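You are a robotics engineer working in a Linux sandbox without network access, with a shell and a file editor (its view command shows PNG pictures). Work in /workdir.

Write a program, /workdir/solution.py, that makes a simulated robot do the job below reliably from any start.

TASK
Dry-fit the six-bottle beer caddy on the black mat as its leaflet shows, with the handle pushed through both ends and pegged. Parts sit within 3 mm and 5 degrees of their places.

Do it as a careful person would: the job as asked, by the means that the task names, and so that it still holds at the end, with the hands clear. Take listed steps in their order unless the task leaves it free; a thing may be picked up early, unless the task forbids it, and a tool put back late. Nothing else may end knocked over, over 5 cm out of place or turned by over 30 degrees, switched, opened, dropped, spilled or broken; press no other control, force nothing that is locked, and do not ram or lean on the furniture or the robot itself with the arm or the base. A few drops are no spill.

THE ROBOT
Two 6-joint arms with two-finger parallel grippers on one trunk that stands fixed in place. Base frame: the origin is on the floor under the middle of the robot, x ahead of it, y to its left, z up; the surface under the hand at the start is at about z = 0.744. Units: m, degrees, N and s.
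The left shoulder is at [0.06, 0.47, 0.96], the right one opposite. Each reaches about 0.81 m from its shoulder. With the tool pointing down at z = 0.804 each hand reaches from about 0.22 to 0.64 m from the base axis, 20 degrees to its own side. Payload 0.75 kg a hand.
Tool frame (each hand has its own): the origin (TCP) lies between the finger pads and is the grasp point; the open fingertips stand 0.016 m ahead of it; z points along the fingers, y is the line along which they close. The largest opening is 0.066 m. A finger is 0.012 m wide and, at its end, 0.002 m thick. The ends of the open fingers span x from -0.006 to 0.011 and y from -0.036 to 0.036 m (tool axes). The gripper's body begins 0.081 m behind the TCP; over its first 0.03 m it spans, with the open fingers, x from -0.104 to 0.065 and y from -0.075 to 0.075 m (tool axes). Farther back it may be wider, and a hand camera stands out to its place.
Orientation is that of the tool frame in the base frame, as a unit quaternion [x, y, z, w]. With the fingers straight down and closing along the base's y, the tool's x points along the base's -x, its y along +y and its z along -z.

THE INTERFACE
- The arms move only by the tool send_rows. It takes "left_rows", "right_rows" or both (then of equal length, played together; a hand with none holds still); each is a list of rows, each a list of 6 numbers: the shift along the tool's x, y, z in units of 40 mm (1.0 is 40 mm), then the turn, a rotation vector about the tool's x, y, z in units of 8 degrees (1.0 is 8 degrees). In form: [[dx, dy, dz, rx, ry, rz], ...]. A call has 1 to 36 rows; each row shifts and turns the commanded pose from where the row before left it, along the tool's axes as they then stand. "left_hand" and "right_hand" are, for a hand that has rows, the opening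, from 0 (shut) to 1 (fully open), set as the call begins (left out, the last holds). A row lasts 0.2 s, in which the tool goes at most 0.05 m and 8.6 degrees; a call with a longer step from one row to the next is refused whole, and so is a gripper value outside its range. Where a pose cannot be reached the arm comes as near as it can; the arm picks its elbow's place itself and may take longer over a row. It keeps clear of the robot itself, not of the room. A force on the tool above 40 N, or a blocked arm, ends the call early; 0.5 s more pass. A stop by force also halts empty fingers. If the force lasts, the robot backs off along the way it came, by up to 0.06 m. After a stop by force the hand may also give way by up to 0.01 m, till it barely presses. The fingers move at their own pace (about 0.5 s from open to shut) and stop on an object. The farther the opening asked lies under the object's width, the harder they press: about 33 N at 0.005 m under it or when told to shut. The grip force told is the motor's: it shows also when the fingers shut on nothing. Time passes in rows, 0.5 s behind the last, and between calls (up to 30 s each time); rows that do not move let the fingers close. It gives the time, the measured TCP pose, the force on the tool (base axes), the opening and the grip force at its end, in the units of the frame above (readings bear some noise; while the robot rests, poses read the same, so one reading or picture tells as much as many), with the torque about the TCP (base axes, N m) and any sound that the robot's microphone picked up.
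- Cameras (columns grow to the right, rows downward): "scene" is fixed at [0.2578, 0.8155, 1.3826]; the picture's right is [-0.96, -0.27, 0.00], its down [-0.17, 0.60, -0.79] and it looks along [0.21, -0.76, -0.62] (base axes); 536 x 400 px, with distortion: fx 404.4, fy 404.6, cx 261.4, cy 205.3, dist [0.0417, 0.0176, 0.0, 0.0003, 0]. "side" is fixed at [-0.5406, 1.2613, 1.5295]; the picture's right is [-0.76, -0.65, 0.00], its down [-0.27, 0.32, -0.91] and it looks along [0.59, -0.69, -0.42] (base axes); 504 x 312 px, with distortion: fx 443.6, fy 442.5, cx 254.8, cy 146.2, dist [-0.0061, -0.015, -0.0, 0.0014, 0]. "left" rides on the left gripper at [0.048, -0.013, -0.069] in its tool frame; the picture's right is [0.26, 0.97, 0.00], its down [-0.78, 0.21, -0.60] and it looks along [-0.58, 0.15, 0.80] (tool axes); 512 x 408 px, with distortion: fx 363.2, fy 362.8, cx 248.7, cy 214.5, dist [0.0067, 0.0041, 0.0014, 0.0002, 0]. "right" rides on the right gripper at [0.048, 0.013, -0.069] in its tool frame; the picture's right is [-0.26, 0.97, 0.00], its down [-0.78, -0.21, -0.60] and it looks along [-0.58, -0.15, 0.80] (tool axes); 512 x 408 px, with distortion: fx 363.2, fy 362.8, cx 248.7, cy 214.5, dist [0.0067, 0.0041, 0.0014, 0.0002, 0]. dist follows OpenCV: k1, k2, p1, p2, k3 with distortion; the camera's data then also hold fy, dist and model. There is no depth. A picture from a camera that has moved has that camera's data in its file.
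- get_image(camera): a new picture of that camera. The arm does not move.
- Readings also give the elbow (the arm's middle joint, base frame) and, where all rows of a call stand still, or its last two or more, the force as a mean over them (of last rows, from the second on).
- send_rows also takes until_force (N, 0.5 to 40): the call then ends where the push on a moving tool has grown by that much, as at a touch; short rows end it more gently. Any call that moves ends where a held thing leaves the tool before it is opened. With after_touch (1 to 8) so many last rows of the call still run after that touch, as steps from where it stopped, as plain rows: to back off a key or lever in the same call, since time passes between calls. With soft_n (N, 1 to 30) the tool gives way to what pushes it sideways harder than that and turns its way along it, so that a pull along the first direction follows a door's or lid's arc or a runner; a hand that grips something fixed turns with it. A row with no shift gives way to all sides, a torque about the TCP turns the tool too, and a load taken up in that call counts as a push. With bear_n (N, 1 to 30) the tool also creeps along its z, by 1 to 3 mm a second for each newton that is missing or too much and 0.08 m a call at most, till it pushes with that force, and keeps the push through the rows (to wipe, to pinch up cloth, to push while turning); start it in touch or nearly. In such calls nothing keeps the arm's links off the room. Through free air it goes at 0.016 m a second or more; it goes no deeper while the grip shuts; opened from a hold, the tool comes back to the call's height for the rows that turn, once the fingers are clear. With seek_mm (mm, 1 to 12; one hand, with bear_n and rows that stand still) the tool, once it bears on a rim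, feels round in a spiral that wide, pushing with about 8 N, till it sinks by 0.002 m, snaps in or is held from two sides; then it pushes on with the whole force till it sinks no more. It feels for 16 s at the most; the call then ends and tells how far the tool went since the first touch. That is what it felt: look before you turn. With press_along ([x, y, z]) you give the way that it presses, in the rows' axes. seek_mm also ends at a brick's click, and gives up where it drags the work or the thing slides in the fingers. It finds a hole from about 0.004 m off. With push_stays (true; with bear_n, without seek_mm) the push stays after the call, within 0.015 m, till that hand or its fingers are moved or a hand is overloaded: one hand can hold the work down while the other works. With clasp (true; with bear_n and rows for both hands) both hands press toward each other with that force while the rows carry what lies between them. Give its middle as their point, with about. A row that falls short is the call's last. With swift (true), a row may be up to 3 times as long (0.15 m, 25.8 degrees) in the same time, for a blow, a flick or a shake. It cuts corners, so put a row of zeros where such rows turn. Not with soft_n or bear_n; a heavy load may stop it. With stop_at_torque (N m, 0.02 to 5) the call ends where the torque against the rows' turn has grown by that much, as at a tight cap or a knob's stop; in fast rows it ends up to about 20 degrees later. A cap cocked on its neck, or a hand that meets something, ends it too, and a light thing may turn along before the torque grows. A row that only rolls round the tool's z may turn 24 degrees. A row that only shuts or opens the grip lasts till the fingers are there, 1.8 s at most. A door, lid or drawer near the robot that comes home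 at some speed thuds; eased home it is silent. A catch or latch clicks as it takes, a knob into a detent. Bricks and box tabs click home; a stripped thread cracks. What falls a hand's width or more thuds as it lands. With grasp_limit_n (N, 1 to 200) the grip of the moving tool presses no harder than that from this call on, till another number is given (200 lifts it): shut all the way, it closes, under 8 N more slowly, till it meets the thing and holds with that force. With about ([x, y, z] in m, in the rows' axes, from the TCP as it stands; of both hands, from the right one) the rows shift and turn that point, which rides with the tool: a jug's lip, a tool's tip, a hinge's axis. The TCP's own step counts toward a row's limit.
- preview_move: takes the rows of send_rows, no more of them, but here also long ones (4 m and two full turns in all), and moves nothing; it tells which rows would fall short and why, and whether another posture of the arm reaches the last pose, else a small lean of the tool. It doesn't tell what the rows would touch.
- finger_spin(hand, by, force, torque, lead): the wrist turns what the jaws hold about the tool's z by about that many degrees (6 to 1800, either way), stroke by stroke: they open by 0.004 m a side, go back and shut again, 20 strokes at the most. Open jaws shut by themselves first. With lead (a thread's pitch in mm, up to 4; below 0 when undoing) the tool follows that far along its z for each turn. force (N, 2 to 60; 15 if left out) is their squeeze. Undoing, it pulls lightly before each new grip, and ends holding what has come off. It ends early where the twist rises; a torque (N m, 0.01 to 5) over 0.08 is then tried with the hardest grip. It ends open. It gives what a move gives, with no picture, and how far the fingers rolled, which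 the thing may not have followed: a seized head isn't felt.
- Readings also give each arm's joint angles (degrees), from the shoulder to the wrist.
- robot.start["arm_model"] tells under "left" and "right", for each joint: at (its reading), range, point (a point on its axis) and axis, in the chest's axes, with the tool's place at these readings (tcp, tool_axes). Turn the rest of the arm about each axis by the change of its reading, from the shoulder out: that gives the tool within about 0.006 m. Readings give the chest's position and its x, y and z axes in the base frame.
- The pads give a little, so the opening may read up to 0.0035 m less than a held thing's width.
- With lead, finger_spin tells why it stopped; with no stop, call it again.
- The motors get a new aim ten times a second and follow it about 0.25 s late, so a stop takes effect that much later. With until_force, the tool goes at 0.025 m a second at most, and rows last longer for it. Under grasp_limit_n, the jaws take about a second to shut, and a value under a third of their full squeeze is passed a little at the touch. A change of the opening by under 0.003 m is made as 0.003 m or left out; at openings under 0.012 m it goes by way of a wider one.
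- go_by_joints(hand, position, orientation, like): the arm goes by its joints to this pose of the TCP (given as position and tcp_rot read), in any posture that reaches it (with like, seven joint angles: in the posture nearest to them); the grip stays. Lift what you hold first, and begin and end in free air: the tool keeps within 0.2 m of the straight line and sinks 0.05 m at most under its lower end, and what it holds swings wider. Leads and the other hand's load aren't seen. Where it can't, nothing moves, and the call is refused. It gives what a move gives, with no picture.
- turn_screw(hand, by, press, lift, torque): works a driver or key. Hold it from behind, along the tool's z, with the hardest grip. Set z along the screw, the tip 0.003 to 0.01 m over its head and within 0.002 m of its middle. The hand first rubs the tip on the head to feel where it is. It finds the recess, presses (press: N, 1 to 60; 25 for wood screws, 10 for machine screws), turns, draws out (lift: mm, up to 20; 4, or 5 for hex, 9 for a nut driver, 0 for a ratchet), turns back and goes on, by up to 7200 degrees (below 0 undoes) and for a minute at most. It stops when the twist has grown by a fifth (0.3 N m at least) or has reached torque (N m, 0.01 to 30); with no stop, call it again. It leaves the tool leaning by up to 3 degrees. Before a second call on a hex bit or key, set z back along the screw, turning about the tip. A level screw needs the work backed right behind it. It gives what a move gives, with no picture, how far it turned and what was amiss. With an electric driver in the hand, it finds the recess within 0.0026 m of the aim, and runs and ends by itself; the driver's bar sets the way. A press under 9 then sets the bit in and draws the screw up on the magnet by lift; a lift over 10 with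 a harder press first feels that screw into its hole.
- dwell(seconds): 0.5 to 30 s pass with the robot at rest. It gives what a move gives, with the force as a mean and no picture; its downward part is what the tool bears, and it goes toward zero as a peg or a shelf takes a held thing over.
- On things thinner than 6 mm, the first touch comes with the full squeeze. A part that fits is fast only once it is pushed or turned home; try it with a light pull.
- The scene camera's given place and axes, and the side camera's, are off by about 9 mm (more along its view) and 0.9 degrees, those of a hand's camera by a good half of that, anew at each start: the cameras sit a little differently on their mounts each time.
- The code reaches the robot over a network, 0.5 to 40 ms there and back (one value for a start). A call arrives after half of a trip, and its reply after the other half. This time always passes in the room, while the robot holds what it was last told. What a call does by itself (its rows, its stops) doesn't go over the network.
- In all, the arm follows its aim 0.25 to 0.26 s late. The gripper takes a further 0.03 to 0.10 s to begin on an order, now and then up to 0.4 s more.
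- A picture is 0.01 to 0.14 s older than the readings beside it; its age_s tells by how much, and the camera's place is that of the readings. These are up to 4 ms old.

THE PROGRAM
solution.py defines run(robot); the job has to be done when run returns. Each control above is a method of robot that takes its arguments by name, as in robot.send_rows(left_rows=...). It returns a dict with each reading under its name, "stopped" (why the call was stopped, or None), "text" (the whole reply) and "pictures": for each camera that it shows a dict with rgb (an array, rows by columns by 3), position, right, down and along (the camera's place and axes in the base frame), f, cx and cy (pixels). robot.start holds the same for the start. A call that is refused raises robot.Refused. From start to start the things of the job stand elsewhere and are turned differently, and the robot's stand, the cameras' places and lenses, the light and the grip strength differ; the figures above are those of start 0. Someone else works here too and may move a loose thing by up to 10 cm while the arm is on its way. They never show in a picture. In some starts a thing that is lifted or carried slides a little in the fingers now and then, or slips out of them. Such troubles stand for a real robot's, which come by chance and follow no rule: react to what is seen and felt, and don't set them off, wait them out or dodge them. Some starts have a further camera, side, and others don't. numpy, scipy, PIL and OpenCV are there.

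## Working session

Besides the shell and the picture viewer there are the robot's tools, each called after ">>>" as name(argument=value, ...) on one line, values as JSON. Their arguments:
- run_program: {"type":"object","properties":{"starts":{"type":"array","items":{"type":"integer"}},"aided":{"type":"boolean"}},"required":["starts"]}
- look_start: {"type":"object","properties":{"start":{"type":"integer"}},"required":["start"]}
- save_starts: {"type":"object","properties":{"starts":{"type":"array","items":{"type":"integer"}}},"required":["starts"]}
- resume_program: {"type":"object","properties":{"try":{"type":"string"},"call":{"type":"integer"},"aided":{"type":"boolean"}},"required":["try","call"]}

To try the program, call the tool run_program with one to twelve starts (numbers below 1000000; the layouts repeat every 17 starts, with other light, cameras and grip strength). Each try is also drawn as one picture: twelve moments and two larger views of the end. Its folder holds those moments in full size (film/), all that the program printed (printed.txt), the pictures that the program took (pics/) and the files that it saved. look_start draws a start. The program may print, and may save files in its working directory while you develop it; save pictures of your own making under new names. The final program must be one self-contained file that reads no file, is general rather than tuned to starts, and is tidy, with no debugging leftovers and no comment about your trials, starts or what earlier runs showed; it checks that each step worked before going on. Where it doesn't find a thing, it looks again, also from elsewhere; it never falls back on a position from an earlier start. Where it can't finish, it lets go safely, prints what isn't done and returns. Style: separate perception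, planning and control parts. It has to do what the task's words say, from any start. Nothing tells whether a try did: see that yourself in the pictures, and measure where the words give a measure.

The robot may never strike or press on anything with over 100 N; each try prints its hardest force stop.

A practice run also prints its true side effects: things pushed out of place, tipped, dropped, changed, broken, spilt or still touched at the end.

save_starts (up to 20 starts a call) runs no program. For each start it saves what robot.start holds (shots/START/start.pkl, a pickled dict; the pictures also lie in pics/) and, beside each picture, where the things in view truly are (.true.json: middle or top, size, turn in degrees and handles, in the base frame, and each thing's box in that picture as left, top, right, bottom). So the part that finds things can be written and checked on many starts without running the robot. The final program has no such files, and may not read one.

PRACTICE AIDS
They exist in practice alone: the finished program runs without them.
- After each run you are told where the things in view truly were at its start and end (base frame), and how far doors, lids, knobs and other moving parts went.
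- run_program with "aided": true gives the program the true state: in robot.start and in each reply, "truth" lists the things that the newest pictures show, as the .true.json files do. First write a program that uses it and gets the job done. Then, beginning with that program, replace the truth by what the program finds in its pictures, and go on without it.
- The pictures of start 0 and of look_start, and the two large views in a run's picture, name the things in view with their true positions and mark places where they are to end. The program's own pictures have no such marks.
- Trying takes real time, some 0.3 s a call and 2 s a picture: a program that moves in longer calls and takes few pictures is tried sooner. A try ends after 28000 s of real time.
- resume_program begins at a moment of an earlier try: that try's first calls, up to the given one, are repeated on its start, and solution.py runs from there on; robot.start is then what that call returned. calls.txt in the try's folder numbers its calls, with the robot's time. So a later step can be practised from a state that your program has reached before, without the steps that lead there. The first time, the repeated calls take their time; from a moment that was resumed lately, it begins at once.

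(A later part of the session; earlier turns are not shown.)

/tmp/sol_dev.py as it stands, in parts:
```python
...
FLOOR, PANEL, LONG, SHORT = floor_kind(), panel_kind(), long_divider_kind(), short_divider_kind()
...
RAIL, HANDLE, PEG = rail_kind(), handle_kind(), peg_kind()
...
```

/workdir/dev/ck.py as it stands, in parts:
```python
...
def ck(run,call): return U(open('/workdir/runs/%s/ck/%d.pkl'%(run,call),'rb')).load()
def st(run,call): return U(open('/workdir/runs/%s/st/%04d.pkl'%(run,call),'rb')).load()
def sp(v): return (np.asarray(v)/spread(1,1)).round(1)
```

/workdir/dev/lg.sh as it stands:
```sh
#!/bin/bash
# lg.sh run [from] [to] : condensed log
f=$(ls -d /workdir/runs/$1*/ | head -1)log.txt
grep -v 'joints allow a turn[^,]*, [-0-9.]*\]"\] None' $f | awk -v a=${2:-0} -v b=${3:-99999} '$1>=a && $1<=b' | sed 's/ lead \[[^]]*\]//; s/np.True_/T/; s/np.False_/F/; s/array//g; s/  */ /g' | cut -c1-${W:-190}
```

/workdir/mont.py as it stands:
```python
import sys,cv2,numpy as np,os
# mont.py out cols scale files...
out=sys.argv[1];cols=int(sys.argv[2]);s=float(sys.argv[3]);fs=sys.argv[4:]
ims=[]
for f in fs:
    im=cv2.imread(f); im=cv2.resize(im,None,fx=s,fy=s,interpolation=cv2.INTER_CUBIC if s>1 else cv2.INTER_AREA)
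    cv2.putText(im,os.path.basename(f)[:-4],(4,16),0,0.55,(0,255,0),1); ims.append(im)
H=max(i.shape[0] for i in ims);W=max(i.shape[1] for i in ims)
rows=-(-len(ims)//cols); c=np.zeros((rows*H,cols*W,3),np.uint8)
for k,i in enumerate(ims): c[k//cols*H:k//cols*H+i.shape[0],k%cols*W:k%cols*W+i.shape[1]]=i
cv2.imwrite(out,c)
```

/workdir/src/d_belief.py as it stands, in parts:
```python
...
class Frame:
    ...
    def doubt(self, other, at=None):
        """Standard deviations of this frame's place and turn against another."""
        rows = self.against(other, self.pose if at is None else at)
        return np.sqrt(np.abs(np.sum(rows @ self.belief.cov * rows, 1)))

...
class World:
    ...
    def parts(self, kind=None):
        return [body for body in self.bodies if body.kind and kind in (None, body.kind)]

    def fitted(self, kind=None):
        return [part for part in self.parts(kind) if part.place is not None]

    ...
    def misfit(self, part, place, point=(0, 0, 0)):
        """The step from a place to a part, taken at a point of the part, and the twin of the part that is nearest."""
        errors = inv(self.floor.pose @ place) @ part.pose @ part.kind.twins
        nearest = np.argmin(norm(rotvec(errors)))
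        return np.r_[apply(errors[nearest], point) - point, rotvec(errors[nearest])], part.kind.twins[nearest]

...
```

```bash
cd /workdir && W=250 dev/lg.sh 052_start183 681 698 | grep -v "settle\|best"; ls runs/052_start183/ov | awk -F_ '$1>=682 && $1<=730' | tr '\n' ' '; cat src/d_belief.py
```

```text
 681 782 look -> left end_panel0 222/0.50 end_panel1 950/0.56 long_divider0 159/0.65 short_divider0 395/0.62 short_divider1 137/0.59 pale_slat2 70/0.74 top_rail0 141/0.39 top_rail1 260/0.79 handle0 245/0.74 | inhand [-2.3 0.1 0.2 -0.2 -1.7 -1.1]
 681 782 remainder -> 2.8 of 6.0 astray 3.6 off [ 2.7 2.6 -1.6 -0.5 -0.3 -0.1]
 681 782 stroke -> True
 681 782 stroke 
 682 784 glide -> right err [ 2. -1.5 -1.4] 0.2 F [-13. -22. 2.] w 17.9
 683 785 glide -> right err [ 1.5 -0.7 -1.8] 0.4 F [ -7. -10. 2.] w 17.9
 684 786 look -> left end_panel0 255/0.51 end_panel1 853/0.60 long_divider0 75/0.63 short_divider0 73/0.38 short_divider1 126/0.64 top_rail0 90/0.41 top_rail1 201/0.84 handle0 351/0.62 | inhand [-1.1 0.2 0.3 -0.4 -2.3 -1.1]
 684 786 remainder -> -7.3 of 6.0 astray 1.3 off [-7.3 0.6 -0.8 0. 0.1 0.1]
 686 789 look -> left end_panel0 270/0.48 end_panel1 900/0.60 long_divider0 75/0.67 short_divider0 79/0.52 short_divider1 126/0.59 top_rail0 95/0.49 top_rail1 212/0.80 handle0 358/0.67 | inhand [-1. 0.2 0.3 -0.2 -2.5 -0.9]
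 686 789 remainder -> -7.4 of 6.0 astray 1.7 off [-7.4 0.4 -1.5 0.7 0.1 0.1]
 688 791 look -> left end_panel0 253/0.49 end_panel1 917/0.62 long_divider0 95/0.64 short_divider0 124/0.45! short_divider1 125/0.60 top_rail0 118/0.42 top_rail1 235/0.80 handle0 341/0.67 | inhand [-1. 0.2 0.1 0. -2.9 -0.8]
 688 791 remainder -> -7.3 of 6.0 astray 1.1 off [-7.3 -0.4 -0.6 0.6 -0.2 -0.2]
 688 791 stroke -> True
 688 791 line_up 
 689 798 travel -> 4 corners q[ 26. 45. 33. 27. 68. 152.] left err [-1.8 2. -1.2] 0.4 F [-8. 5. 1.] w 66.0
 690 800 look -> left floor0 455/0.43! end_panel0 500/0.54 end_panel1 926/0.65 long_divider0 396/0.55 short_divider0 356/0.50 short_divider1 339/0.50 red_slat0 299/0.64 pale_slat0 396/0.62 top_rail0 1087/0.55 top_rail1 257/0.47 handle0 528/0.56 peg1 
 691 801 glide -> right err [ 0.4 -0.1 0.1] 0.2 F [-12. -20. 3.] w 17.9
 692 802 regain -> ('end_panel1', True)
 692 802 regain -> ('end_panel0', True)
 692 803 look -> left floor0 537/0.47! end_panel0 411/0.30 end_panel1 903/0.65 long_divider0 428/0.52 short_divider0 357/0.56 short_divider1 362/0.50 red_slat0 299/0.62 pale_slat0 338/0.65 top_rail0 1110/0.54 top_rail1 294/0.38 handle0 496/0.73 peg1 
 692 803 line_up -> doubt 1.28
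 692 803 stroke 
 693 804 glide -> right err [ 0.9 -0.8 -2.1] 0.2 F [-10. -19. 2.] w 17.9
 694 806 look -> left floor0 538/0.51! end_panel0 414/0.37 end_panel1 907/0.64 long_divider0 429/0.48 short_divider0 373/0.52 short_divider1 363/0.49 red_slat0 308/0.63 pale_slat0 339/0.64 top_rail0 1112/0.56 top_rail1 310/0.45 handle0 536/0.81 peg1 
 694 806 remainder -> 1.1 of 2.5 astray 3.3 off [ 1.1 -0.4 -3.1 -0.2 -0.1 -0.5]
 694 806 stroke -> True
 695 806 grip -> right F [ -6. -10. 1.] w 45.9
 696 807 glide -> right err [ 0.1 0.1 -2.9] 0.3 F [10. 19. -7.] w 45.9
 697 808 look -> left floor0 538/0.53! end_panel0 428/0.35 end_panel1 911/0.66 long_divider0 430/0.49 short_divider0 374/0.53 short_divider1 364/0.54 red_slat0 312/0.60 pale_slat0 398/0.64 top_rail0 1116/0.56 top_rail1 358/0.44 handle0 571/0.69 peg1 
 697 808 fit -> (([ 1. , 0.2, -2.7, -1.8, 1.6, -0.2]), 'floor', ([-0.8, -0.5, 0.5, 0.3, -0. , -3.7]))
 697 808 adopt -> ('handle0', T, ([ 1. , 0.2, -2.7, -1.8, 1.6, -0.2]))
 697 808 CHECKPOINT 16 peg 697
 697 808 adopt -> ('handle0', T, ([ 1. , 0.2, -2.7, -1.8, 1.6, -0.2]))
 697 839 plan -> [('left', 0.0)]
 697 839 take peg0 left c[ 0. 0. 13.] tilt 15 head 15 q[ 19. 41. 81. -12. 45. -138.] cost 0.0
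0684_left.jpg 0686_left.jpg 0688_left.jpg 0690_left.jpg 0692_left.jpg 0692_regain.jpg 0694_left.jpg 0697_left.jpg 0700_left.jpg 0702_left.jpg 0715_right.jpg 0717_right.jpg 0723_left.jpg 0725_left.jpg 0727_right.jpg 0730_left.jpg 0730_regain.jpg 

# ---------------------------------------------------------------- perception: what is believed, and how surely

def spread(place, turn):
    """Standard deviations of a small step from those of its shift (mm) and turn (degrees)."""
    return np.r_[np.broadcast_to(place, 3) * MM, np.broadcast_to(turn, 3) * DEG]


class Belief:
    """One Kalman filter over the errors of everything that is estimated."""

    def __init__(self):
        self.cov = np.zeros((0, 0))
        self.members = []

    def add(self, member, deviations):
        first = len(self.cov)
        self.cov = np.pad(self.cov, (0, len(deviations)))
        slot = slice(first, len(self.cov))
        self.cov[slot, slot] = np.diag(np.square(deviations))
        self.members.append(member)
        return slot

    def correct(self, step):
        for member in self.members:
            member.correct(step[member.slot])

    def save(self):
        return self.cov.copy(), [member.value.copy() for member in self.members]

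    def restore(self, saved):
        self.cov = saved[0].copy()
        for member, value in zip(self.members, saved[1]):
            member.value = value.copy()

    def gain(self, rows, weights):
        """The columns that the rows touch, and the matrix that turns their weighted sum into a correction."""
        used = np.flatnonzero(np.any(rows != 0, 0))
        info = (rows[:, used].T * weights) @ rows[:, used]
        return used, info, self.cov[:, used] @ np.linalg.inv(np.eye(len(used)) + info @ self.cov[np.ix_(used, used)])

    def narrowed(self, rows, weights):
        """The covariance after measurements with these rows and weights."""
        used, info, gain = self.gain(rows, weights)
        cov = self.cov - gain @ info @ self.cov[used]
        return (cov + cov.T) / 2

    def measure(self, rows, misses, deviations):
        weights = 1 / np.square(deviations)
        used, _, gain = self.gain(rows, weights)
        self.correct(gain @ (rows[:, used].T @ (weights * misses)))
        self.cov = self.narrowed(rows, weights)


class Lens:
    """The errors of a camera's focal length (as a share) and of its centre (pixels)."""

    def __init__(self, belief):
        self.value = np.zeros(3)
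        self.slot = belief.add(self, [0.008, 2.0, 2.0])

    def correct(self, step):
        self.value = self.value + step


class Frame:
    """Something rigid. Its value is its pose in its parent's axes."""

    def __init__(self, belief, parent, value, deviations):
        self.belief, self.parent, self.value = belief, parent, value
        self.slot = belief.add(self, deviations)

    def correct(self, step):
        self.value = self.value @ twist(step)

    @property
    def pose(self):
        return self.value if self.parent is None else self.parent.pose @ self.value

    def motion(self):
        """How each error moves this frame: rows of shift and turn about the base's origin."""
        out = np.zeros((6, len(self.belief.cov))) if self.parent is None else self.parent.motion()
        out[:, self.slot] = adjoint(self.pose)
        return out

    def against(self, other, at):
        """How each error moves this frame against another, in the axes of the pose 'at'."""
        return adjoint(inv(at)) @ (self.motion() - other.motion())

    def doubt(self, other, at=None):
        """Standard deviations of this frame's place and turn against another."""
        rows = self.against(other, self.pose if at is None else at)
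        return np.sqrt(np.abs(np.sum(rows @ self.belief.cov * rows, 1)))

    def attach(self, parent):
        """From now on this frame moves with another parent."""
        change = np.eye(len(self.belief.cov))
        change[self.slot] = self.against(parent, self.pose)
        self.belief.cov = change @ self.belief.cov @ change.T
        self.parent, self.value = parent, inv(parent.pose) @ self.pose

    def relabel(self, turn):
        """Gives the frame other axes."""
        change = np.eye(len(self.belief.cov))
        change[self.slot, self.slot] = adjoint(inv(turn))
        self.belief.cov, self.value = change @ self.belief.cov @ change.T, self.value @ turn

    def disturb(self, deviations, at=None):
        """Adds doubt, given in the axes of the pose 'at'."""
        carry = np.eye(6) if at is None else adjoint(inv(self.pose) @ at)
        self.belief.cov[self.slot, self.slot] += carry * np.square(deviations) @ carry.T

    def reset(self, pose, deviations):
        """Forgets what was known: the frame is at about this pose."""
        self.value = inv(self.parent.pose) @ pose
        self.belief.cov[self.slot] = self.belief.cov[:, self.slot] = 0
        self.disturb(deviations)

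    def constrain(self, other, at, misses, deviations):
        """Takes in that this frame has to move by the misses against another, where the deviation is finite."""
        known = np.isfinite(deviations)
        self.belief.measure(self.against(other, at)[known], np.asarray(misses)[known], deviations[known])


class Body(Frame):
    """A solid in the scene. A part also has a kind."""

    rest = None  # its pose on the bench in its rack, or when it was last taken up
    bored = 0.0  # for the handle: how far pictures have borne out which of its faces have the bores

    def __init__(self, belief, parent, value, deviations, shape, kind=None):
        super().__init__(belief, parent, value, deviations)
        self.shape, self.kind = shape, kind
        self.lost = self.sought = False
        self.trust = np.zeros(2)  # how far pictures have lately borne out its pose, and its place along its length; 1 is enough
        self.place = None  # where it belongs, in the floor's axes, once it is fitted

    @property
    def root(self):
        """The frame with which this one stands or moves."""
        if self.kind is FLOOR or isinstance(self.parent, Hand):
            return self
        return self.parent

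    @property
    def boxes(self):
        return self.shape.boxes.at(self.pose)

    @property
    def may_slide(self):
        return self.kind is HANDLE or (self.place is None and self.shape.radius > 0.1)

    @property
    def sureness(self):
        return self.trust.min() if self.may_slide else self.trust[0]

    @property
    def rolled(self):
        """Whether pictures show the bores on the other two faces."""
        return self.bored < -0.5

    def confine(self):
        """The joints keep a fitted part near its place."""
        off = local(self.place, self.value[:3, 3]) * [self.kind not in SLIDING, 1, 0]
        self.value = moved(self.value, self.place[:3, :3] @ (np.clip(off, -1.8 * MM, 1.8 * MM) - off))

    def play(self):
        """How a part may have shifted unseen, and the pose in whose axes that is told."""
        if isinstance(self.parent, Hand):
            return spread((6, 0.7, 6), (1.3, 6, 1.3)), self.parent.pose @ frame(place=PAD)
        if self.place is not None and self.kind is not FLOOR:
            return spread((5 if self.kind in SLIDING else 1.5, 1, 3), (7 if self.kind is LONG else 2.5, 1, 0.7)), self.pose
        along, lean = 8 if self.kind is FLOOR else max(200 * self.shape.radius, 8), 3 if self.kind in BOARDS else 0.3
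        return spread((along, 8, 0.5), (lean, 0.3, 4)), frame(rz(heading(self.pose)), self.pose[:3, 3])


class Hand(Frame):
    """A tool frame. Its value is a wobble on top of the joints' readings, offsets and give under load."""

    WOBBLE, PLAY = spread(0.7, 0.12), np.array([0.12, 0.15, 0.15, 0.25, 0.25, 0.25]) * DEG

    class Joints:
        def __init__(self, belief, linkage):
            self.belief, self.linkage, self.value = belief, linkage, np.zeros(18)
            self.slot = belief.add(self, np.r_[np.array([0.8, 1.0, 1.2, 2, 2, 2]) * DEG, Hand.PLAY,
                                               np.array([0, 0.1, 0.15, 0.5, 0.5, 0.5]) * DEG])
            self.read = np.zeros(6)

        def correct(self, step):
            self.value = self.value + step

        def mix(self, read):
            return np.hstack([np.eye(6), np.eye(6), np.diag(self.linkage.loads(read))])

        def true(self, read):
            return read + self.mix(read) @ self.value

        def state(self):
            key = (self.read.tobytes(), self.value.tobytes())
            if getattr(self, "key", None) != key:
                q = self.true(self.read)
                self.key, self.known = key, (q, self.linkage.tool(q), self.linkage.screws(q) @ self.mix(self.read))
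            return self.known

        @property
        def pose(self):
            return self.state()[1]

        def motion(self):
            out = np.zeros((6, len(self.belief.cov)))
            out[:, self.slot] = self.state()[2]
            return out

    def __init__(self, belief, name):
        self.name, self.linkage = name, Linkage(name)
        super().__init__(belief, Hand.Joints(belief, self.linkage), np.eye(4), self.WOBBLE)
        self.opening = FULL_OPEN

    @property
    def q(self):
        """The joint angles that the arm truly has."""
        return self.parent.state()[0]

    def reading_for(self, q):
        """What the joints read when the tool is truly where the angles q put it."""
        q = self.linkage.joints(self.linkage.tool(q) @ inv(self.value))
        return q - (self.parent.true(q) - q)

    def follow(self, reply):
        """Takes in a reading; the tool's pose tells the joint angles more finely than they are given."""
        read = np.delete(reply[self.name + "_joint angles"], 2) * DEG
        tool = self.linkage.tool(read)
        told = frame(Rotation.from_quat(reply[self.name + "_tcp_rot"]).as_matrix(), reply[self.name + "_position"])
        rows = np.vstack([adjoint(inv(tool)) @ self.linkage.screws(read) / spread(0.06, 0.035)[:, None], np.eye(6) / (0.03 * DEG)])
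        read = read + np.linalg.lstsq(rows, np.r_[gap(tool, told) / spread(0.06, 0.035), np.zeros(6)], rcond=None)[0]
        self.opening = max(reply[self.name + "_gripper_width"], 0)
        self.move(read)

    def move(self, read):
        """The farther the arm moves, the less its old wobble tells."""
        kept = np.exp(-max(norm(read - self.parent.read) - 0.15 * DEG, 0) / 0.6)
        self.parent.read = read
        play = np.arange(6, 12) + self.parent.slot.start
        index, cov = np.r_[play, self.slot], self.belief.cov
        cov[index] *= kept
        cov[:, index] *= kept
        cov[index, index] += (1 - kept ** 2) * np.r_[self.PLAY, self.WOBBLE] ** 2
        self.parent.value[6:12] *= kept
        self.value = blend(np.eye(4), self.value, kept)

    def boxes(self):
        return Boxes.join([self.linkage.hand(self.opening).at(self.pose), self.linkage.links(self.q)])

    def fingers(self):
        return [(shape, self.pose @ shift(y=side * self.opening / 2)) for side, shape in FINGERS.items()]


class Camera(Frame):
    def __init__(self, belief, parent, value):
        super().__init__(belief, parent, value, spread((6, 6, 10), 0.7) if parent is None else spread((3, 3, 8), 0.55))
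        self.lens = Lens(belief)


class World:
    """The robot, the bench and the parts, as far as they are known."""

    def __init__(self, start):
        self.belief = Belief()
        self.hands = {name: Hand(self.belief, name) for name in HANDS}
        self.follow(start)
        self.cameras, self.pictures = {}, {name: Picture(data) for name, data in start["pictures"].items()}
        for name, picture in self.pictures.items():
            hand = self.hands.get(name)
            self.cameras[name] = Camera(self.belief, hand, inv(hand.pose) @ picture.told if hand else picture.told)
        self.bench, self.bodies, self.searching = None, [], False

    def follow(self, reply):
        for hand in self.hands.values():
            hand.follow(reply)

    def furnish(self, bench):
        """Expects the racks, and the parts in them, on a bench at about this pose."""
        self.bench = Frame(self.belief, None, bench, spread((10, 10, 3), (0.15, 0.15, 1)))
        self.mat = Body(self.belief, self.bench, shift(x=0.7 * MM), spread((0.7, 0.7, 0.2), (0.02, 0.02, 0.2)), MAT)
        self.bodies = [Body(self.belief, self.bench, np.eye(4), spread((1, 1, 0.3), 0.05), shape) for shape in RACKS]
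        self.bodies.append(self.mat)
        for kind, pose, play in RACKED:
            part = Body(self.belief, self.bench, pose, spread(0.3, 0.2), kind.shape, kind)
            part.disturb(spread((*play[:2], 0), (0, 0, play[2])))
            part.rest = pose if kind in BOARDS else None
            self.bodies.append(part)
        for _ in PEG.places:
            self.bodies.append(Body(self.belief, self.bench, np.eye(4), spread(1, 1), PEG.shape, PEG))
            self.bodies[-1].lost = True
        self.floor = self.parts(FLOOR)[0]
        self.floor.place = np.eye(4)

    def parts(self, kind=None):
        return [body for body in self.bodies if body.kind and kind in (None, body.kind)]

    def fitted(self, kind=None):
        return [part for part in self.parts(kind) if part.place is not None]

    def loose(self, kind=None):
        return [part for part in self.parts(kind) if part.place is None and part.parent is self.bench]

    def vacant(self, kind):
        return [place for place in kind.places if not any(part.place is place for part in self.parts(kind))]

    def misfit(self, part, place, point=(0, 0, 0)):
        """The step from a place to a part, taken at a point of the part, and the twin of the part that is nearest."""
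        errors = inv(self.floor.pose @ place) @ part.pose @ part.kind.twins
        nearest = np.argmin(norm(rotvec(errors)))
        return np.r_[apply(errors[nearest], point) - point, rotvec(errors[nearest])], part.kind.twins[nearest]

    def adopt(self, part, place):
        """Counts a part as fitted if it sits in a place, and otherwise as loose. The joints hold it along and across."""
        step, twin = self.misfit(part, place)
        along, pitch = {HANDLE: (3.5, 2.5), PEG: (20, 10)}.get(part.kind, (5, 2.5))
        sits = not part.lost and np.all(np.abs(step) < spread((along, 3.5, 2.8), (10, pitch, 10)))
        if part.place is not None and not sits:
            part.trust[:] = 0
        part.attach(self.floor if sits else self.bench)
        part.place = place if sits else None
        if sits:
            part.relabel(twin)
        return sits

    def lose(self, part):
        part.attach(self.bench)
        part.lost, part.place, part.trust[:], part.bored = True, np.eye(4) if part is self.floor else None, 0, 0.0

    def present(self):
        return [body for body in self.bodies if not body.lost]

    def family(self, body):
        return [each for each in self.present() if body in (each, each.parent)]

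    def held(self, hand):
        return next((body for body in self.bodies if body.parent is hand), None)

    def other(self, hand):
        return next(each for each in self.hands.values() if each is not hand)

    def idle(self):
        return [hand for hand in self.hands.values() if not self.held(hand)]

    def overlap(self, body):
        """How deep a body would stick in the other things."""
        others = [each.boxes for each in self.present() if body not in (each, each.parent) and each is not body.parent]
        return -float(body.shape.core.at(body.pose).clearance(Boxes.join([TABLE.at(self.bench.pose), *others]), 0))

    def slack(self, body):
        """How much room a body is given beyond its outline."""
        return 4 * MM if body.kind is PEG and body.parent is self.bench else 0.0
```

```bash
cd /workdir && python3 mont.py v/a.png 2 0.7 runs/052_start183/ov/0690_left.jpg runs/052_start183/ov/0692_left.jpg runs/052_start183/ov/0697_left.jpg runs/052_start183/ov/0723_left.jpg
```

```text
(no output)
```

View /workdir/v/a.png

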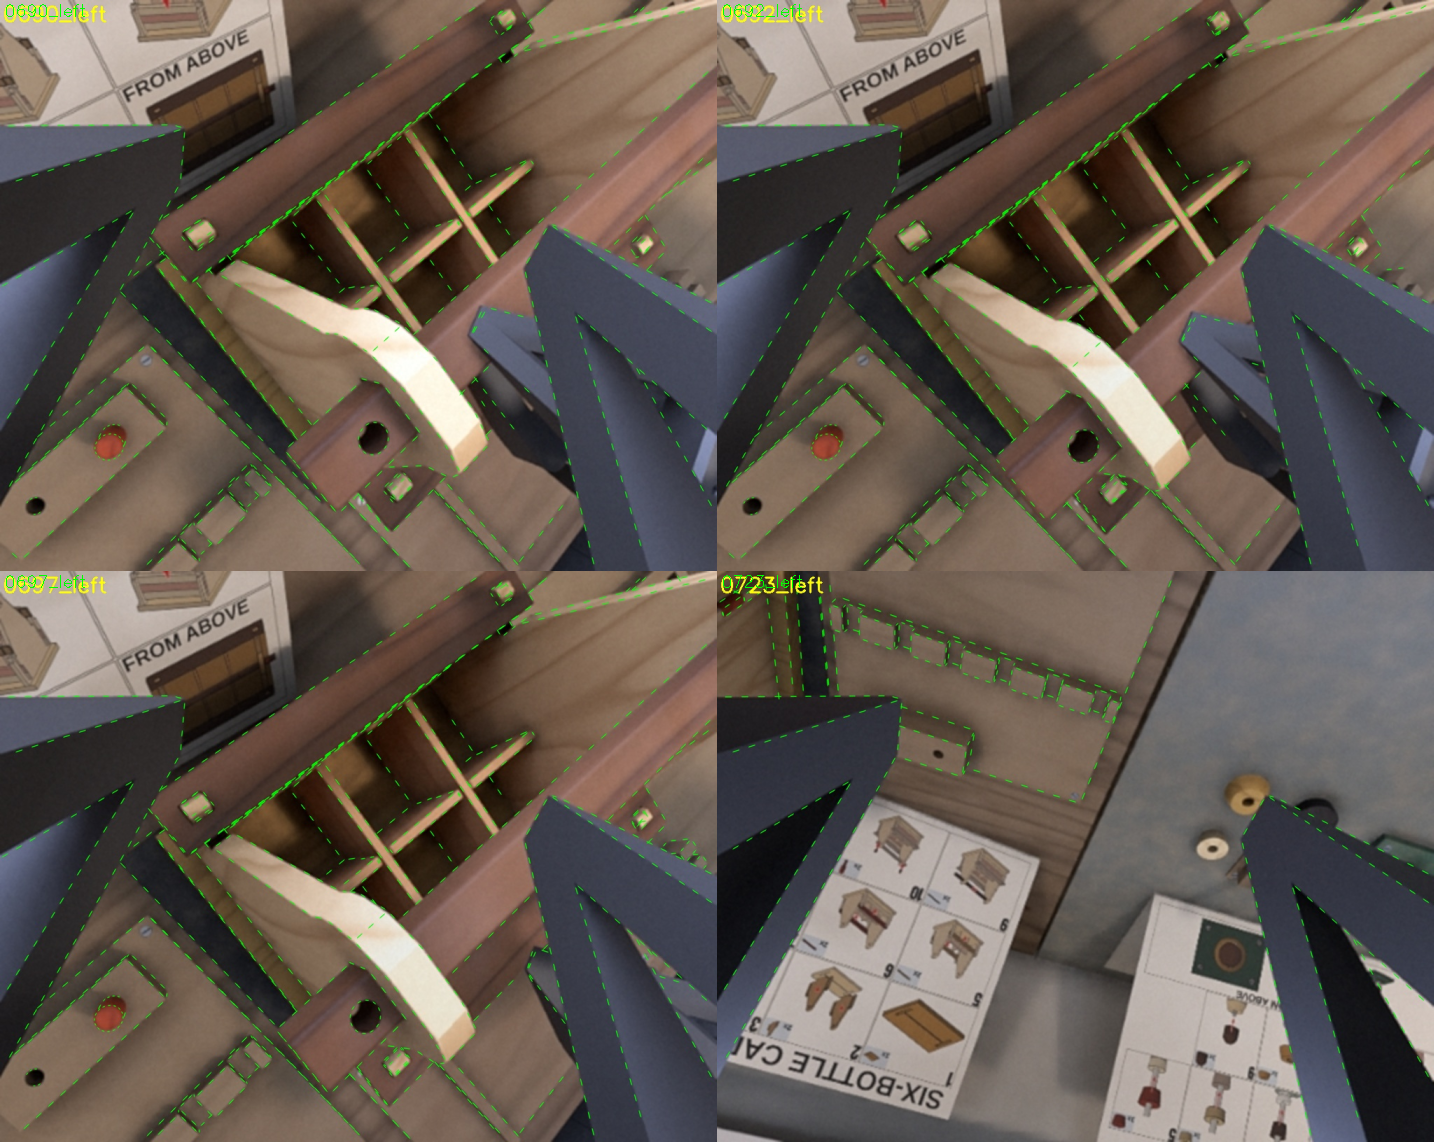

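```bash
cd /workdir && cat dev/ck.py; python3 - <<'E'
exec(open('/workdir/dev/ck.py').read())
for c in (681,688,690,692,694,697,700,723,725,730,735,740):
    try: W=st('052_start183',c)[0]
    except Exception as e: print(c,e);continue
    print(c,[sp(W.misfit(p,p.place)[0]) for p in W.fitted(PANEL)],sp(W.misfit(W.parts(HANDLE)[0],HANDLE.places[0])[0]), sp(W.fitted(PANEL)[0].doubt(W.floor)))
E
cat src/e_track.py
```

```text
exec(open('/workdir/dev/lib.py').read())
class U(pickle.Unpickler):
    def persistent_load(s,k):
        if isinstance(k,dict): return Picture(dict(k,rgb=cv2.imdecode(np.frombuffer(k['rgb'],np.uint8),1)))
        return None if k=='rec' else eval(k,globals())
    def find_class(s,m,n):
        if n.split('.')[0] in globals() and not m.startswith(('numpy','scipy')): return eval(n,globals())
        return super().find_class(m,n)
def ck(run,call): return U(open('/workdir/runs/%s/ck/%d.pkl'%(run,call),'rb')).load()
def st(run,call): return U(open('/workdir/runs/%s/st/%04d.pkl'%(run,call),'rb')).load()
def sp(v): return (np.asarray(v)/spread(1,1)).round(1)
681 [array([-0.1, -0.1,  0.1, -0.9,  0.2, -0.1]), array([-0. ,  0.4,  0.6, -1.3,  0.1,  0. ])] [20.   2.3 -0.2 -0.5 -0.1 -0.2] [0.2 0.2 0.2 0.7 0.1 0.1]
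688 [array([-0. , -0.1,  0.1,  0.4,  0.2, -0.2]), array([0.1, 0.5, 0.4, 0.6, 0.1, 0.1])] [ 3.4  0.4 -0.2  0.8  0.1  0.1] [0.3 0.3 0.2 0.7 0.1 0.1]
690 [array([ 0. , -0.1,  0.1,  1.2,  0.2, -0.2]), array([0.1, 0.7, 0.5, 1.5, 0.1, 0.1])] [ 3.9  0.1  0.5  0.5 -0.1 -0.2] [0.3 0.3 0.2 0.3 0.1 0.1]
692 [array([ 0.1, -0.2,  0. ,  1.4,  0.2, -0.1]), array([0.3, 0.5, 0.4, 1.5, 0.1, 0.1])] [0.1 0.6 0.7 0.1 0.2 0.1] [0.2 0.2 0.2 0.1 0.1 0.1]
694 [array([-0. , -1. , -5.6,  0.4,  0.7, -0.2]), array([ 0.6,  0.3, -0.2,  0. , -0. , -0. ])] [ 0.8  1.2 -1.9 -0.1  1.7  0.8] [0.4 1.  0.6 0.9 0.2 0.6]
697 [array([ 0.3, -1.8, -5.8,  0.9,  0.5, -1.3]), array([0.5, 0.1, 0.1, 0.1, 0.1, 0. ])] [ 1.   1.4 -2.8 -0.   1.5  0.3] [0.4 0.8 0.5 0.9 0.2 0.4]
700 [array([ 0.5, -2.3, -5.9,  1.2,  0.3, -1.4]), array([0.5, 0. , 0.2, 0.1, 0.1, 0.1])] [ 1.   0.2 -2.7 -1.8  1.6 -0.2] [0.3 0.8 0.4 0.5 0.1 0.3]
723 [array([ 0.6, -2.3, -5.9,  1.2,  0.3, -1.5]), array([0.7, 0. , 0.2, 0.1, 0.1, 0. ])] [ 1.   0.4 -2.7 -1.8  1.6 -0.2] [0.3 0.8 0.4 0.5 0.1 0.3]
725 [array([ 0.5, -2.3, -5.9,  1.2,  0.3, -1.5]), array([ 0.7, -0.1,  0.4,  0.1,  0.1,  0. ])] [ 1.   0.4 -2.7 -1.8  1.6 -0.3] [0.3 0.8 0.4 0.5 0.1 0.3]
730 [array([ 0.3, -1.8, -4.2,  0.2,  0.3, -0.8]), array([ 0.7, -0. ,  0.3,  0.1,  0.1,  0. ])] [ 0.9  0.8 -2.1 -1.6  1.4 -0.1] [0.2 0.4 0.3 0.7 0.1 0.2]
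735 [array([ 1.8, -0.8,  0.7, -0.2, -1. , -0.2]), array([ 0.7, -0. ,  0.4,  0. ,  0.1,  0. ])] [ 1.1  0.8 -2.  -1.6  1.4 -0.1] [1.  0.2 0.3 0.7 0.4 0.1]
740 [array([ 1.8, -0.8,  0.8, -0.3, -1. , -0.2]), array([ 0.7, -0. ,  0.4,  0.8,  0.1,  0. ])] [ 0.8  0.8 -2.  -1.6  1.4 -0.1] [0.9 0.2 0.3 0.7 0.3 0.1]


# ---------------------------------------------------------------- perception: matching edges

class Evidence:
    """How much edge (pixels) of a body a picture should show, and which share of it is there beyond chance.

    Both are given for all edges, and then for those that tell the body's place along each of its axes."""

    def __init__(self, amount=np.zeros(4), found=np.zeros(4)):
        self.amount, self.found = amount, found
        self.support = found / np.maximum(amount, 1e-6)

    def __add__(self, other):
        return Evidence(self.amount + other.amount, self.found + other.found)

    @property
    def margin(self):
        return self.found - 0.25 * self.amount

    @property
    def votes(self):
        """What it adds to the trust in the body."""
        return np.r_[self.margin[0] / 30, (self.found[1:] - 0.15 * self.amount[1:]) / 10]

    @property
    def against(self):
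        return self.votes.min() < -0.4


class Sighting:
    """One picture, set against what the world is believed to be."""

    def __init__(self, world, name, picture):
        self.world, self.belief, self.picture, self.name = world, world.belief, picture, name
        self.camera = world.cameras[name]
        self.rng = np.random.default_rng(0)
        self.play = {body: self.belief.cov[body.slot, body.slot].copy() for body in world.bodies}
        self.evidence, self.refound = {}, []

    def solids(self):
        """What can be seen: (frame, shape, pose) of the bodies and the fingers, and the boxes of the arms."""
        solids = [(body, body.shape, body.pose) for body in self.world.present()]
        screens = [PEEPHOLE.at(body.pose) for body in self.world.present() if body.kind is PANEL]
        for hand in self.world.hands.values():
            solids += [(hand, shape, pose) for shape, pose in hand.fingers()]
            if hand is not self.camera.parent:
                screens.append(hand.boxes())
            else:
                screens += [roots.at(hand.pose @ shift(y=side * hand.opening / 2)) for side, roots in FINGER_ROOTS.items()]
        return solids, Boxes.join(screens)

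    def stretches(self, frames, firm=None, spacing=12, margin=3):
        """The visible edges of some frames, with how each error moves their pixels.

        Firm edges are those that the body's own play leaves in place; firm=None takes all."""
        lens, picture, eye = self.camera.lens, self.picture, self.camera.pose
        picture.set_lens(lens.value)
        solids, screens = self.solids()
        wanted = [k for k, solid in enumerate(solids) if solid[0] in frames]
        seen = Stretches(picture, eye, [solid[1:] for solid in solids], wanted, screens, spacing, margin)
        pull = picture.flow(local(eye, seen.point)) @ eye[:3, :3].T
        pull = np.concatenate([pull, np.cross(seen.point[:, None], pull)], 2)
        flow, own = np.zeros((len(pull), 2, len(self.belief.cov))), self.camera.motion()
        still, axis = np.ones(len(pull), bool), np.ones((len(pull), 4))
        for k in np.unique(seen.owner):
            body, mine = solids[k][0], seen.owner == k
            flow[mine] = pull[mine] @ (body.motion() - own)
            rows = np.einsum("ni,nij->nj", seen.normal[mine], pull[mine]) @ adjoint(body.pose)
            axis[mine, 1:] = unit(rows[:, :3]) ** 2
            if body in self.play and body.root is not body:
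                still[mine] = np.sum(rows @ self.play[body] * rows, 1) < 2.0 ** 2
        flow[:, :, lens.slot] = np.dstack([seen.pixel - picture.centre, np.tile(np.eye(2), (len(pull), 1, 1))])
        seen.add(flow=flow, rows=np.einsum("ni,nij->nj", seen.normal, flow), firm=still, axis=axis,
                 plainness=np.array([solid[1].plainness for solid in solids])[seen.owner],
                 edge=seen.edge + 1000 * seen.owner, owner=np.array([frames.index(solids[k][0]) for k in seen.owner], int))
        if firm is not None:
            seen.keep(still == firm)
        return seen

    def worth(self, seen, trust=1.0):
        """The weight of each stretch: those of one edge share its bias."""
        trust = trust * np.minimum(seen.length / 10, 1) * np.where(seen.crowded(), 0.15, 1)
        _, edge = np.unique(seen.edge, return_inverse=True)
        scale = self.picture.focal[0] / norm(seen.point - self.camera.pose[:3, 3])
        bias = (0.3 if self.name in HANDS else 1.5) ** 2 + (0.2 * MM * scale) ** 2
        return trust / (0.4 ** 2 + bias * np.bincount(edge, trust)[edge] / 2)

    def search(self, frames, firm, start, blur):
        """The correction that lays the edges best on those of the picture; None if there is no need to search."""
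        seen = self.stretches(frames, None if firm else firm, spacing=20, margin=-25 if blur > 3 else 0)
        seen.keep(self.rng.permutation(len(seen))[:260])
        leading = seen.firm | (not firm)
        if leading.sum() < 2:
            return None
        used = np.flatnonzero(np.any(seen.flow != 0, (0, 1)))
        values, vectors = np.linalg.eigh(self.belief.cov[np.ix_(used, used)])
        whiten = vectors[:, values > 1e-14] / np.sqrt(values[values > 1e-14])
        root = self.belief.cov[:, used] @ whiten
        moves, across = seen.flow.reshape(-1, len(root)) @ root, seen.rows[leading] @ root
        squares, modes = np.linalg.eigh(2 * across.T @ across / len(across))
        count = min(np.sum(squares > 1.0), 7)
        if count == 0:
            return None
        sizes, modes = np.sqrt(squares[-count:]), modes.T[-count:]
        now, moves = modes @ whiten.T @ start[used], (modes @ moves.T).astype(np.float32)
        layers = self.picture.edges.layers(seen.normal)
        weights, pixels = (seen.length / np.where(leading, 20, 30)).astype(np.float32), seen.pixel.astype(np.float32)

        def score(steps):
            shifted = pixels + (steps.astype(np.float32) @ moves).reshape(len(steps), -1, 2)
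            return self.picture.edges.near(shifted, layers, blur) @ weights - 0.15 * np.sum((steps + now) ** 2, 1)

        width = np.ones(count) * 1.3 if blur > 3 else np.minimum(1.2, 3 / sizes)
        number = int(np.clip(150 * np.prod(np.maximum(width * sizes / blur, 1)), 600, 20000))
        steps = self.rng.normal(size=(number, count)) * width * self.rng.uniform(0.3, 1.2, (number, 1))
        for jitter in (1.2, 0.8, 0.5, 0.3):
            best = steps[np.argsort(-score(steps))[:50]]
            noise = self.rng.normal(size=(1000, count)) * np.minimum(jitter * blur / sizes, 0.4)
            steps = np.vstack([best, np.repeat(best, 20, 0) + noise])
        return start + root @ (steps[np.argmax(score(steps))] @ modes)

    def solve(self, seen, start, sigma):
        """The correction that fits the stretches to the steps that lie about sigma from them."""
        likely = seen.strength * np.exp(-0.5 * ((seen.offset - seen.moved[:, None]) / sigma) ** 2)
        total = likely.sum(1)
        misses = np.sum(likely * seen.offset, 1) / np.maximum(total, 1e-9)
        seen.add(weight=self.worth(seen, total / (total + 0.08)) / max(sigma, 1) ** 2)
        used, _, gain = self.belief.gain(seen.rows, seen.weight)
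        step = gain @ (seen.rows[:, used].T @ (seen.weight * (misses + seen.rows @ start)))
        seen.add(moved=seen.rows @ (step - start))
        return step

    def probe(self, frames, firm=None):
        """The stretches, with the colour steps that lie across them."""
        seen = self.stretches(frames, firm)
        offset, strength = self.picture.steps(seen.pixel, seen.normal, seen.length, 8)
        seen.add(offset=offset, strength=strength, moved=np.zeros(len(seen)))
        return seen

    @staticmethod
    def weigh(seen, count):
        """The evidence for each of the frames."""
        near = np.abs(seen.offset - seen.moved[:, None])
        hit = np.max(seen.strength * np.exp(-0.5 * (near / 1.0) ** 2), 1, initial=0)
        chance = np.sum(seen.strength * ((near > 2.5) & (near < 8)), 1) * 0.2
        amounts = [seen.axis.T * seen.length * (seen.owner == k) for k in range(count)]
        return [Evidence(amount @ seen.plainness, amount @ (hit - chance)) for amount in amounts]

    def lay(self, frames, firm=None):
        """Fits the frames' edges to the picture, and keeps the result as far as the picture bears it out."""
        saved, step = self.belief.save(), np.zeros(len(self.belief.cov))

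        def move_to(new):
            self.belief.restore(saved)
            self.belief.correct(new)
            return new

        searched = False
        for blur in (4, 2.5):
            found = self.search(frames, firm, step, blur)
            if found is not None:
                step, searched = move_to(found), True
        for sigmas in ((2.5, 2, 1.5), (1.5, 1.1, 0.9)):
            seen, start = self.probe(frames, firm), step
            if len(seen) < 2:
                move_to(0 * step)
                return False
            for sigma in sigmas:
                step = self.solve(seen, start, sigma)
            move_to(step)
        for k, evidence in enumerate(self.weigh(seen, len(frames))):
            doubted = evidence.margin < (np.array([10, 5, 5, 5]) if searched and len(frames) == 1 else -3)
            seen.keep((seen.owner != k) | np.all(seen.axis[:, doubted] < 0.3, 1))
        if len(seen) < 2 or sum(self.weigh(seen, len(frames)), Evidence()).margin[0] < (10 if searched else 0):
            move_to(0 * step)
            return False
        move_to(self.solve(seen, start, 0.8))
        self.belief.cov = self.belief.narrowed(seen.rows, seen.weight)
        return True

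    def absorb(self):
        """Takes the picture in. While it matches poorly, other ways to lay the edges are tried."""
        saved, tries = self.belief.save(), []
        for _ in range(3):
            self.belief.restore(saved)
            self.lay_all()
            total = self.total(self.evidence)
            tries.append((total.margin[0], self.belief.save()))
            if total.support[0] > (0.4 if self.name in HANDS else 0.3):
                return
        self.belief.restore(max(tries, key=lambda each: each[0])[1])
        self.assess()

    def lay_all(self):
        """Lays the edges that stand firmly together, and the loose ones body by body, the plainest first."""
        bodies = self.world.present()
        seen = self.stretches(bodies, spacing=25, margin=-10)
        firm, loose = (np.bincount(seen.owner, seen.length * mask, len(bodies)) for mask in (seen.firm, ~seen.firm))
        groups = [(amount / 2, [body], False) for body, amount in zip(bodies, loose)]
        for root in {body.root: None for body in bodies}:
            family = [k for k, body in enumerate(bodies) if (body.root is root and firm[k] > 0) or body.parent is root]
            groups.append((firm[family].sum(), [bodies[k] for k in family], True))
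        for amount, frames, still in sorted(groups, key=lambda group: -group[0]):
            if amount > 10:
                self.lay(frames, still)
        self.assess()

    def assess(self):
        bodies = self.world.present()
        self.evidence = dict(zip(bodies, self.weigh(self.probe(bodies), len(bodies))))
        to_bench = inv(self.world.bench.pose)
        carried = [body.boxes.grown(1.5 * MM) for body in bodies if isinstance(body.parent, Hand)]
        self.eye, self.screens = to_bench @ self.camera.pose, Boxes.join([self.arms(), *carried]).at(to_bench)

    def arms(self):
        fingers = [shape.boxes.at(pose) for hand in self.world.hands.values() for shape, pose in hand.fingers()]
        return Boxes.join([self.solids()[1], *fingers]).grown(1.5 * MM)

    def total(self, bodies):
        return sum((self.evidence[body] for body in bodies), Evidence())

    def refind(self, body, share):
        """Looks for a body, and for what is fitted to it, within a share of its play."""
        frames, held, (play, at) = self.world.family(body), isinstance(body.parent, Hand), body.play()
        saved, last, before, overall = self.belief.save(), body.pose, self.total(frames), self.total(self.evidence)
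        body.disturb(play * share, at)
        if self.lay(frames) and (body.place is not None or held or self.world.overlap(body) < 4 * MM):
            self.assess()
            after = self.total(frames)
            gain = min(after.margin[0] - max(before.margin[0], 0), self.total(self.evidence).margin[0] - overall.margin[0])
            unproven = held and body.may_slide and abs(gap(last, body.pose)[0]) > 3.5 * MM and after.votes[1] < 1.2
            if after.support[0] > (0.27 if after.votes[1] > 2 else 0.35) and not (after.against or unproven) and gain > 15:
                self.refound.append(body)
                return True
        self.belief.restore(saved)
        self.assess()
        return False

    def regain(self, body):
        """Looks near its last place for a body that is not there; if it is held, very near first."""
        return isinstance(body.parent, Hand) and self.refind(body, 0.35) or self.refind(body, 1)

    def slide(self, body):
        """Shifts a long part along its length if the picture shows that it ends elsewhere."""
        clue = Clue(self.picture, self.camera.pose, self.arms(), [each for each in self.world.present() if each is not body])
        shifts = np.arange(-100, 101, 2) * MM
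        steps = frame(place=np.outer(shifts, EX))
        scores = clue.score(Marks(body.shape.edges, body.shape.soft, 1200), body.pose @ steps, 2.5)
        if body.parent is not self.world.bench or body.value[2, 3] > 0.15:  # only what lies about can have gone far
            scores = scores - 100 * (shifts / (40 * MM)) ** 2
        if scores.max() < max(scores[49:52].max(), 0) + 25:
            return
        saved, before = self.belief.save(), self.evidence[body]
        body.value = body.value @ steps[np.argmax(scores)]
        body.disturb(spread((5, 0.5, 0.5), 0.3))
        self.lay([body])
        self.assess()
        after = self.evidence[body]
        if after.support[0] > 0.3 and after.votes[:2].sum() > before.votes[:2].sum() + 1 and not after.against:
            self.refound.append(body)
        else:
            self.belief.restore(saved)
            self.assess()

    def bore_vote(self, handle, quarters):
        """1 if one of these faces of the handle shows a dark spot where a bore would be, less than 0 if it plainly shows none."""
        eye, rings = self.camera.pose, np.array([np.c_[circle(0, 0, radius, 12), np.zeros(12)] for radius in (2.2 * MM, 6.8 * MM)])
        spots = frame(place=[np.array([end * BORE + x, y, 9]) * MM for end in (1, -1) for x in range(-5, 6) for y in (-1, 0, 1)])
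        spots = (inv(eye) @ handle.pose @ frame(rx(np.array(quarters) * 90 * DEG))[:, None] @ spots).reshape(-1, 4, 4)
        places, points = spots[:, :3, 3], np.array([apply(spot, rings) for spot in spots])
        sizes = -9 * MM * self.picture.focal[0] * np.sum(places * spots[:, :3, 2], 1) / norm(places) ** 2
        points = points[(sizes > 3.2) & (places[:, 2] > 0.03) & self.picture.inside(self.picture.project(points)).all((1, 2))]
        if not len(points):
            return 0
        screens = Boxes.join([self.arms(), *[body.boxes for body in self.world.present() if body is not handle]])
        shown = np.isinf(screens.entry(eye[:3, 3], apply(eye, points).reshape(-1, 3))).reshape(len(points), -1).all(1)
        light = np.log(self.picture.sample(self.picture.project(points)).sum(-1) + 20)
        darkness = np.max(shown * (np.percentile(light[:, 1], 25, 1) - np.percentile(light[:, 0], 60, 1)))
        return 1 if darkness > 0.4 else -0.4 * (darkness < 0.15 and shown.sum() > 30 and self.evidence[handle].votes[1] > 0)

    def regain_parts(self, recent):
        free = [part for part in self.evidence if part.kind and (part.place is None or part.kind in (PANEL, LONG, PEG) or part is recent)]
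        for part in sorted(free, key=lambda each: self.evidence[each].margin[0]):
            if self.evidence[part].against:
                self.regain(part)
        return self.total(self.evidence).margin[0]

    def review(self, recent=None):
        """Looks again for the parts that can shift, or for the whole caddy, if the picture speaks against them."""
        caddy, saved = self.total(self.world.family(self.world.floor)), self.belief.save()
        margin = self.regain_parts(recent)
        if caddy.margin[0] < 0.08 * caddy.amount[0] - 10:
            unmoved = self.belief.save()
            self.belief.restore(saved)
            self.assess()
            if not self.regain(self.world.floor) or self.regain_parts(recent) < margin + 30:
                self.belief.restore(unmoved)
                self.assess()
        for body in self.evidence:
            if body.may_slide and (body is recent or body.place is not None):
                self.slide(body)
            if body.kind is HANDLE and body.place is None and self.evidence[body].support[0] > 0.3:
                body.bored = np.clip(body.bored + self.bore_vote(body, (0, 2)) - self.bore_vote(body, (1, 3)), -2, 2)
        for body, evidence in self.evidence.items():
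            body.trust = np.full(2, 0.5) if body in self.refound else np.clip(body.trust + evidence.votes[:2], -1, 3)
```

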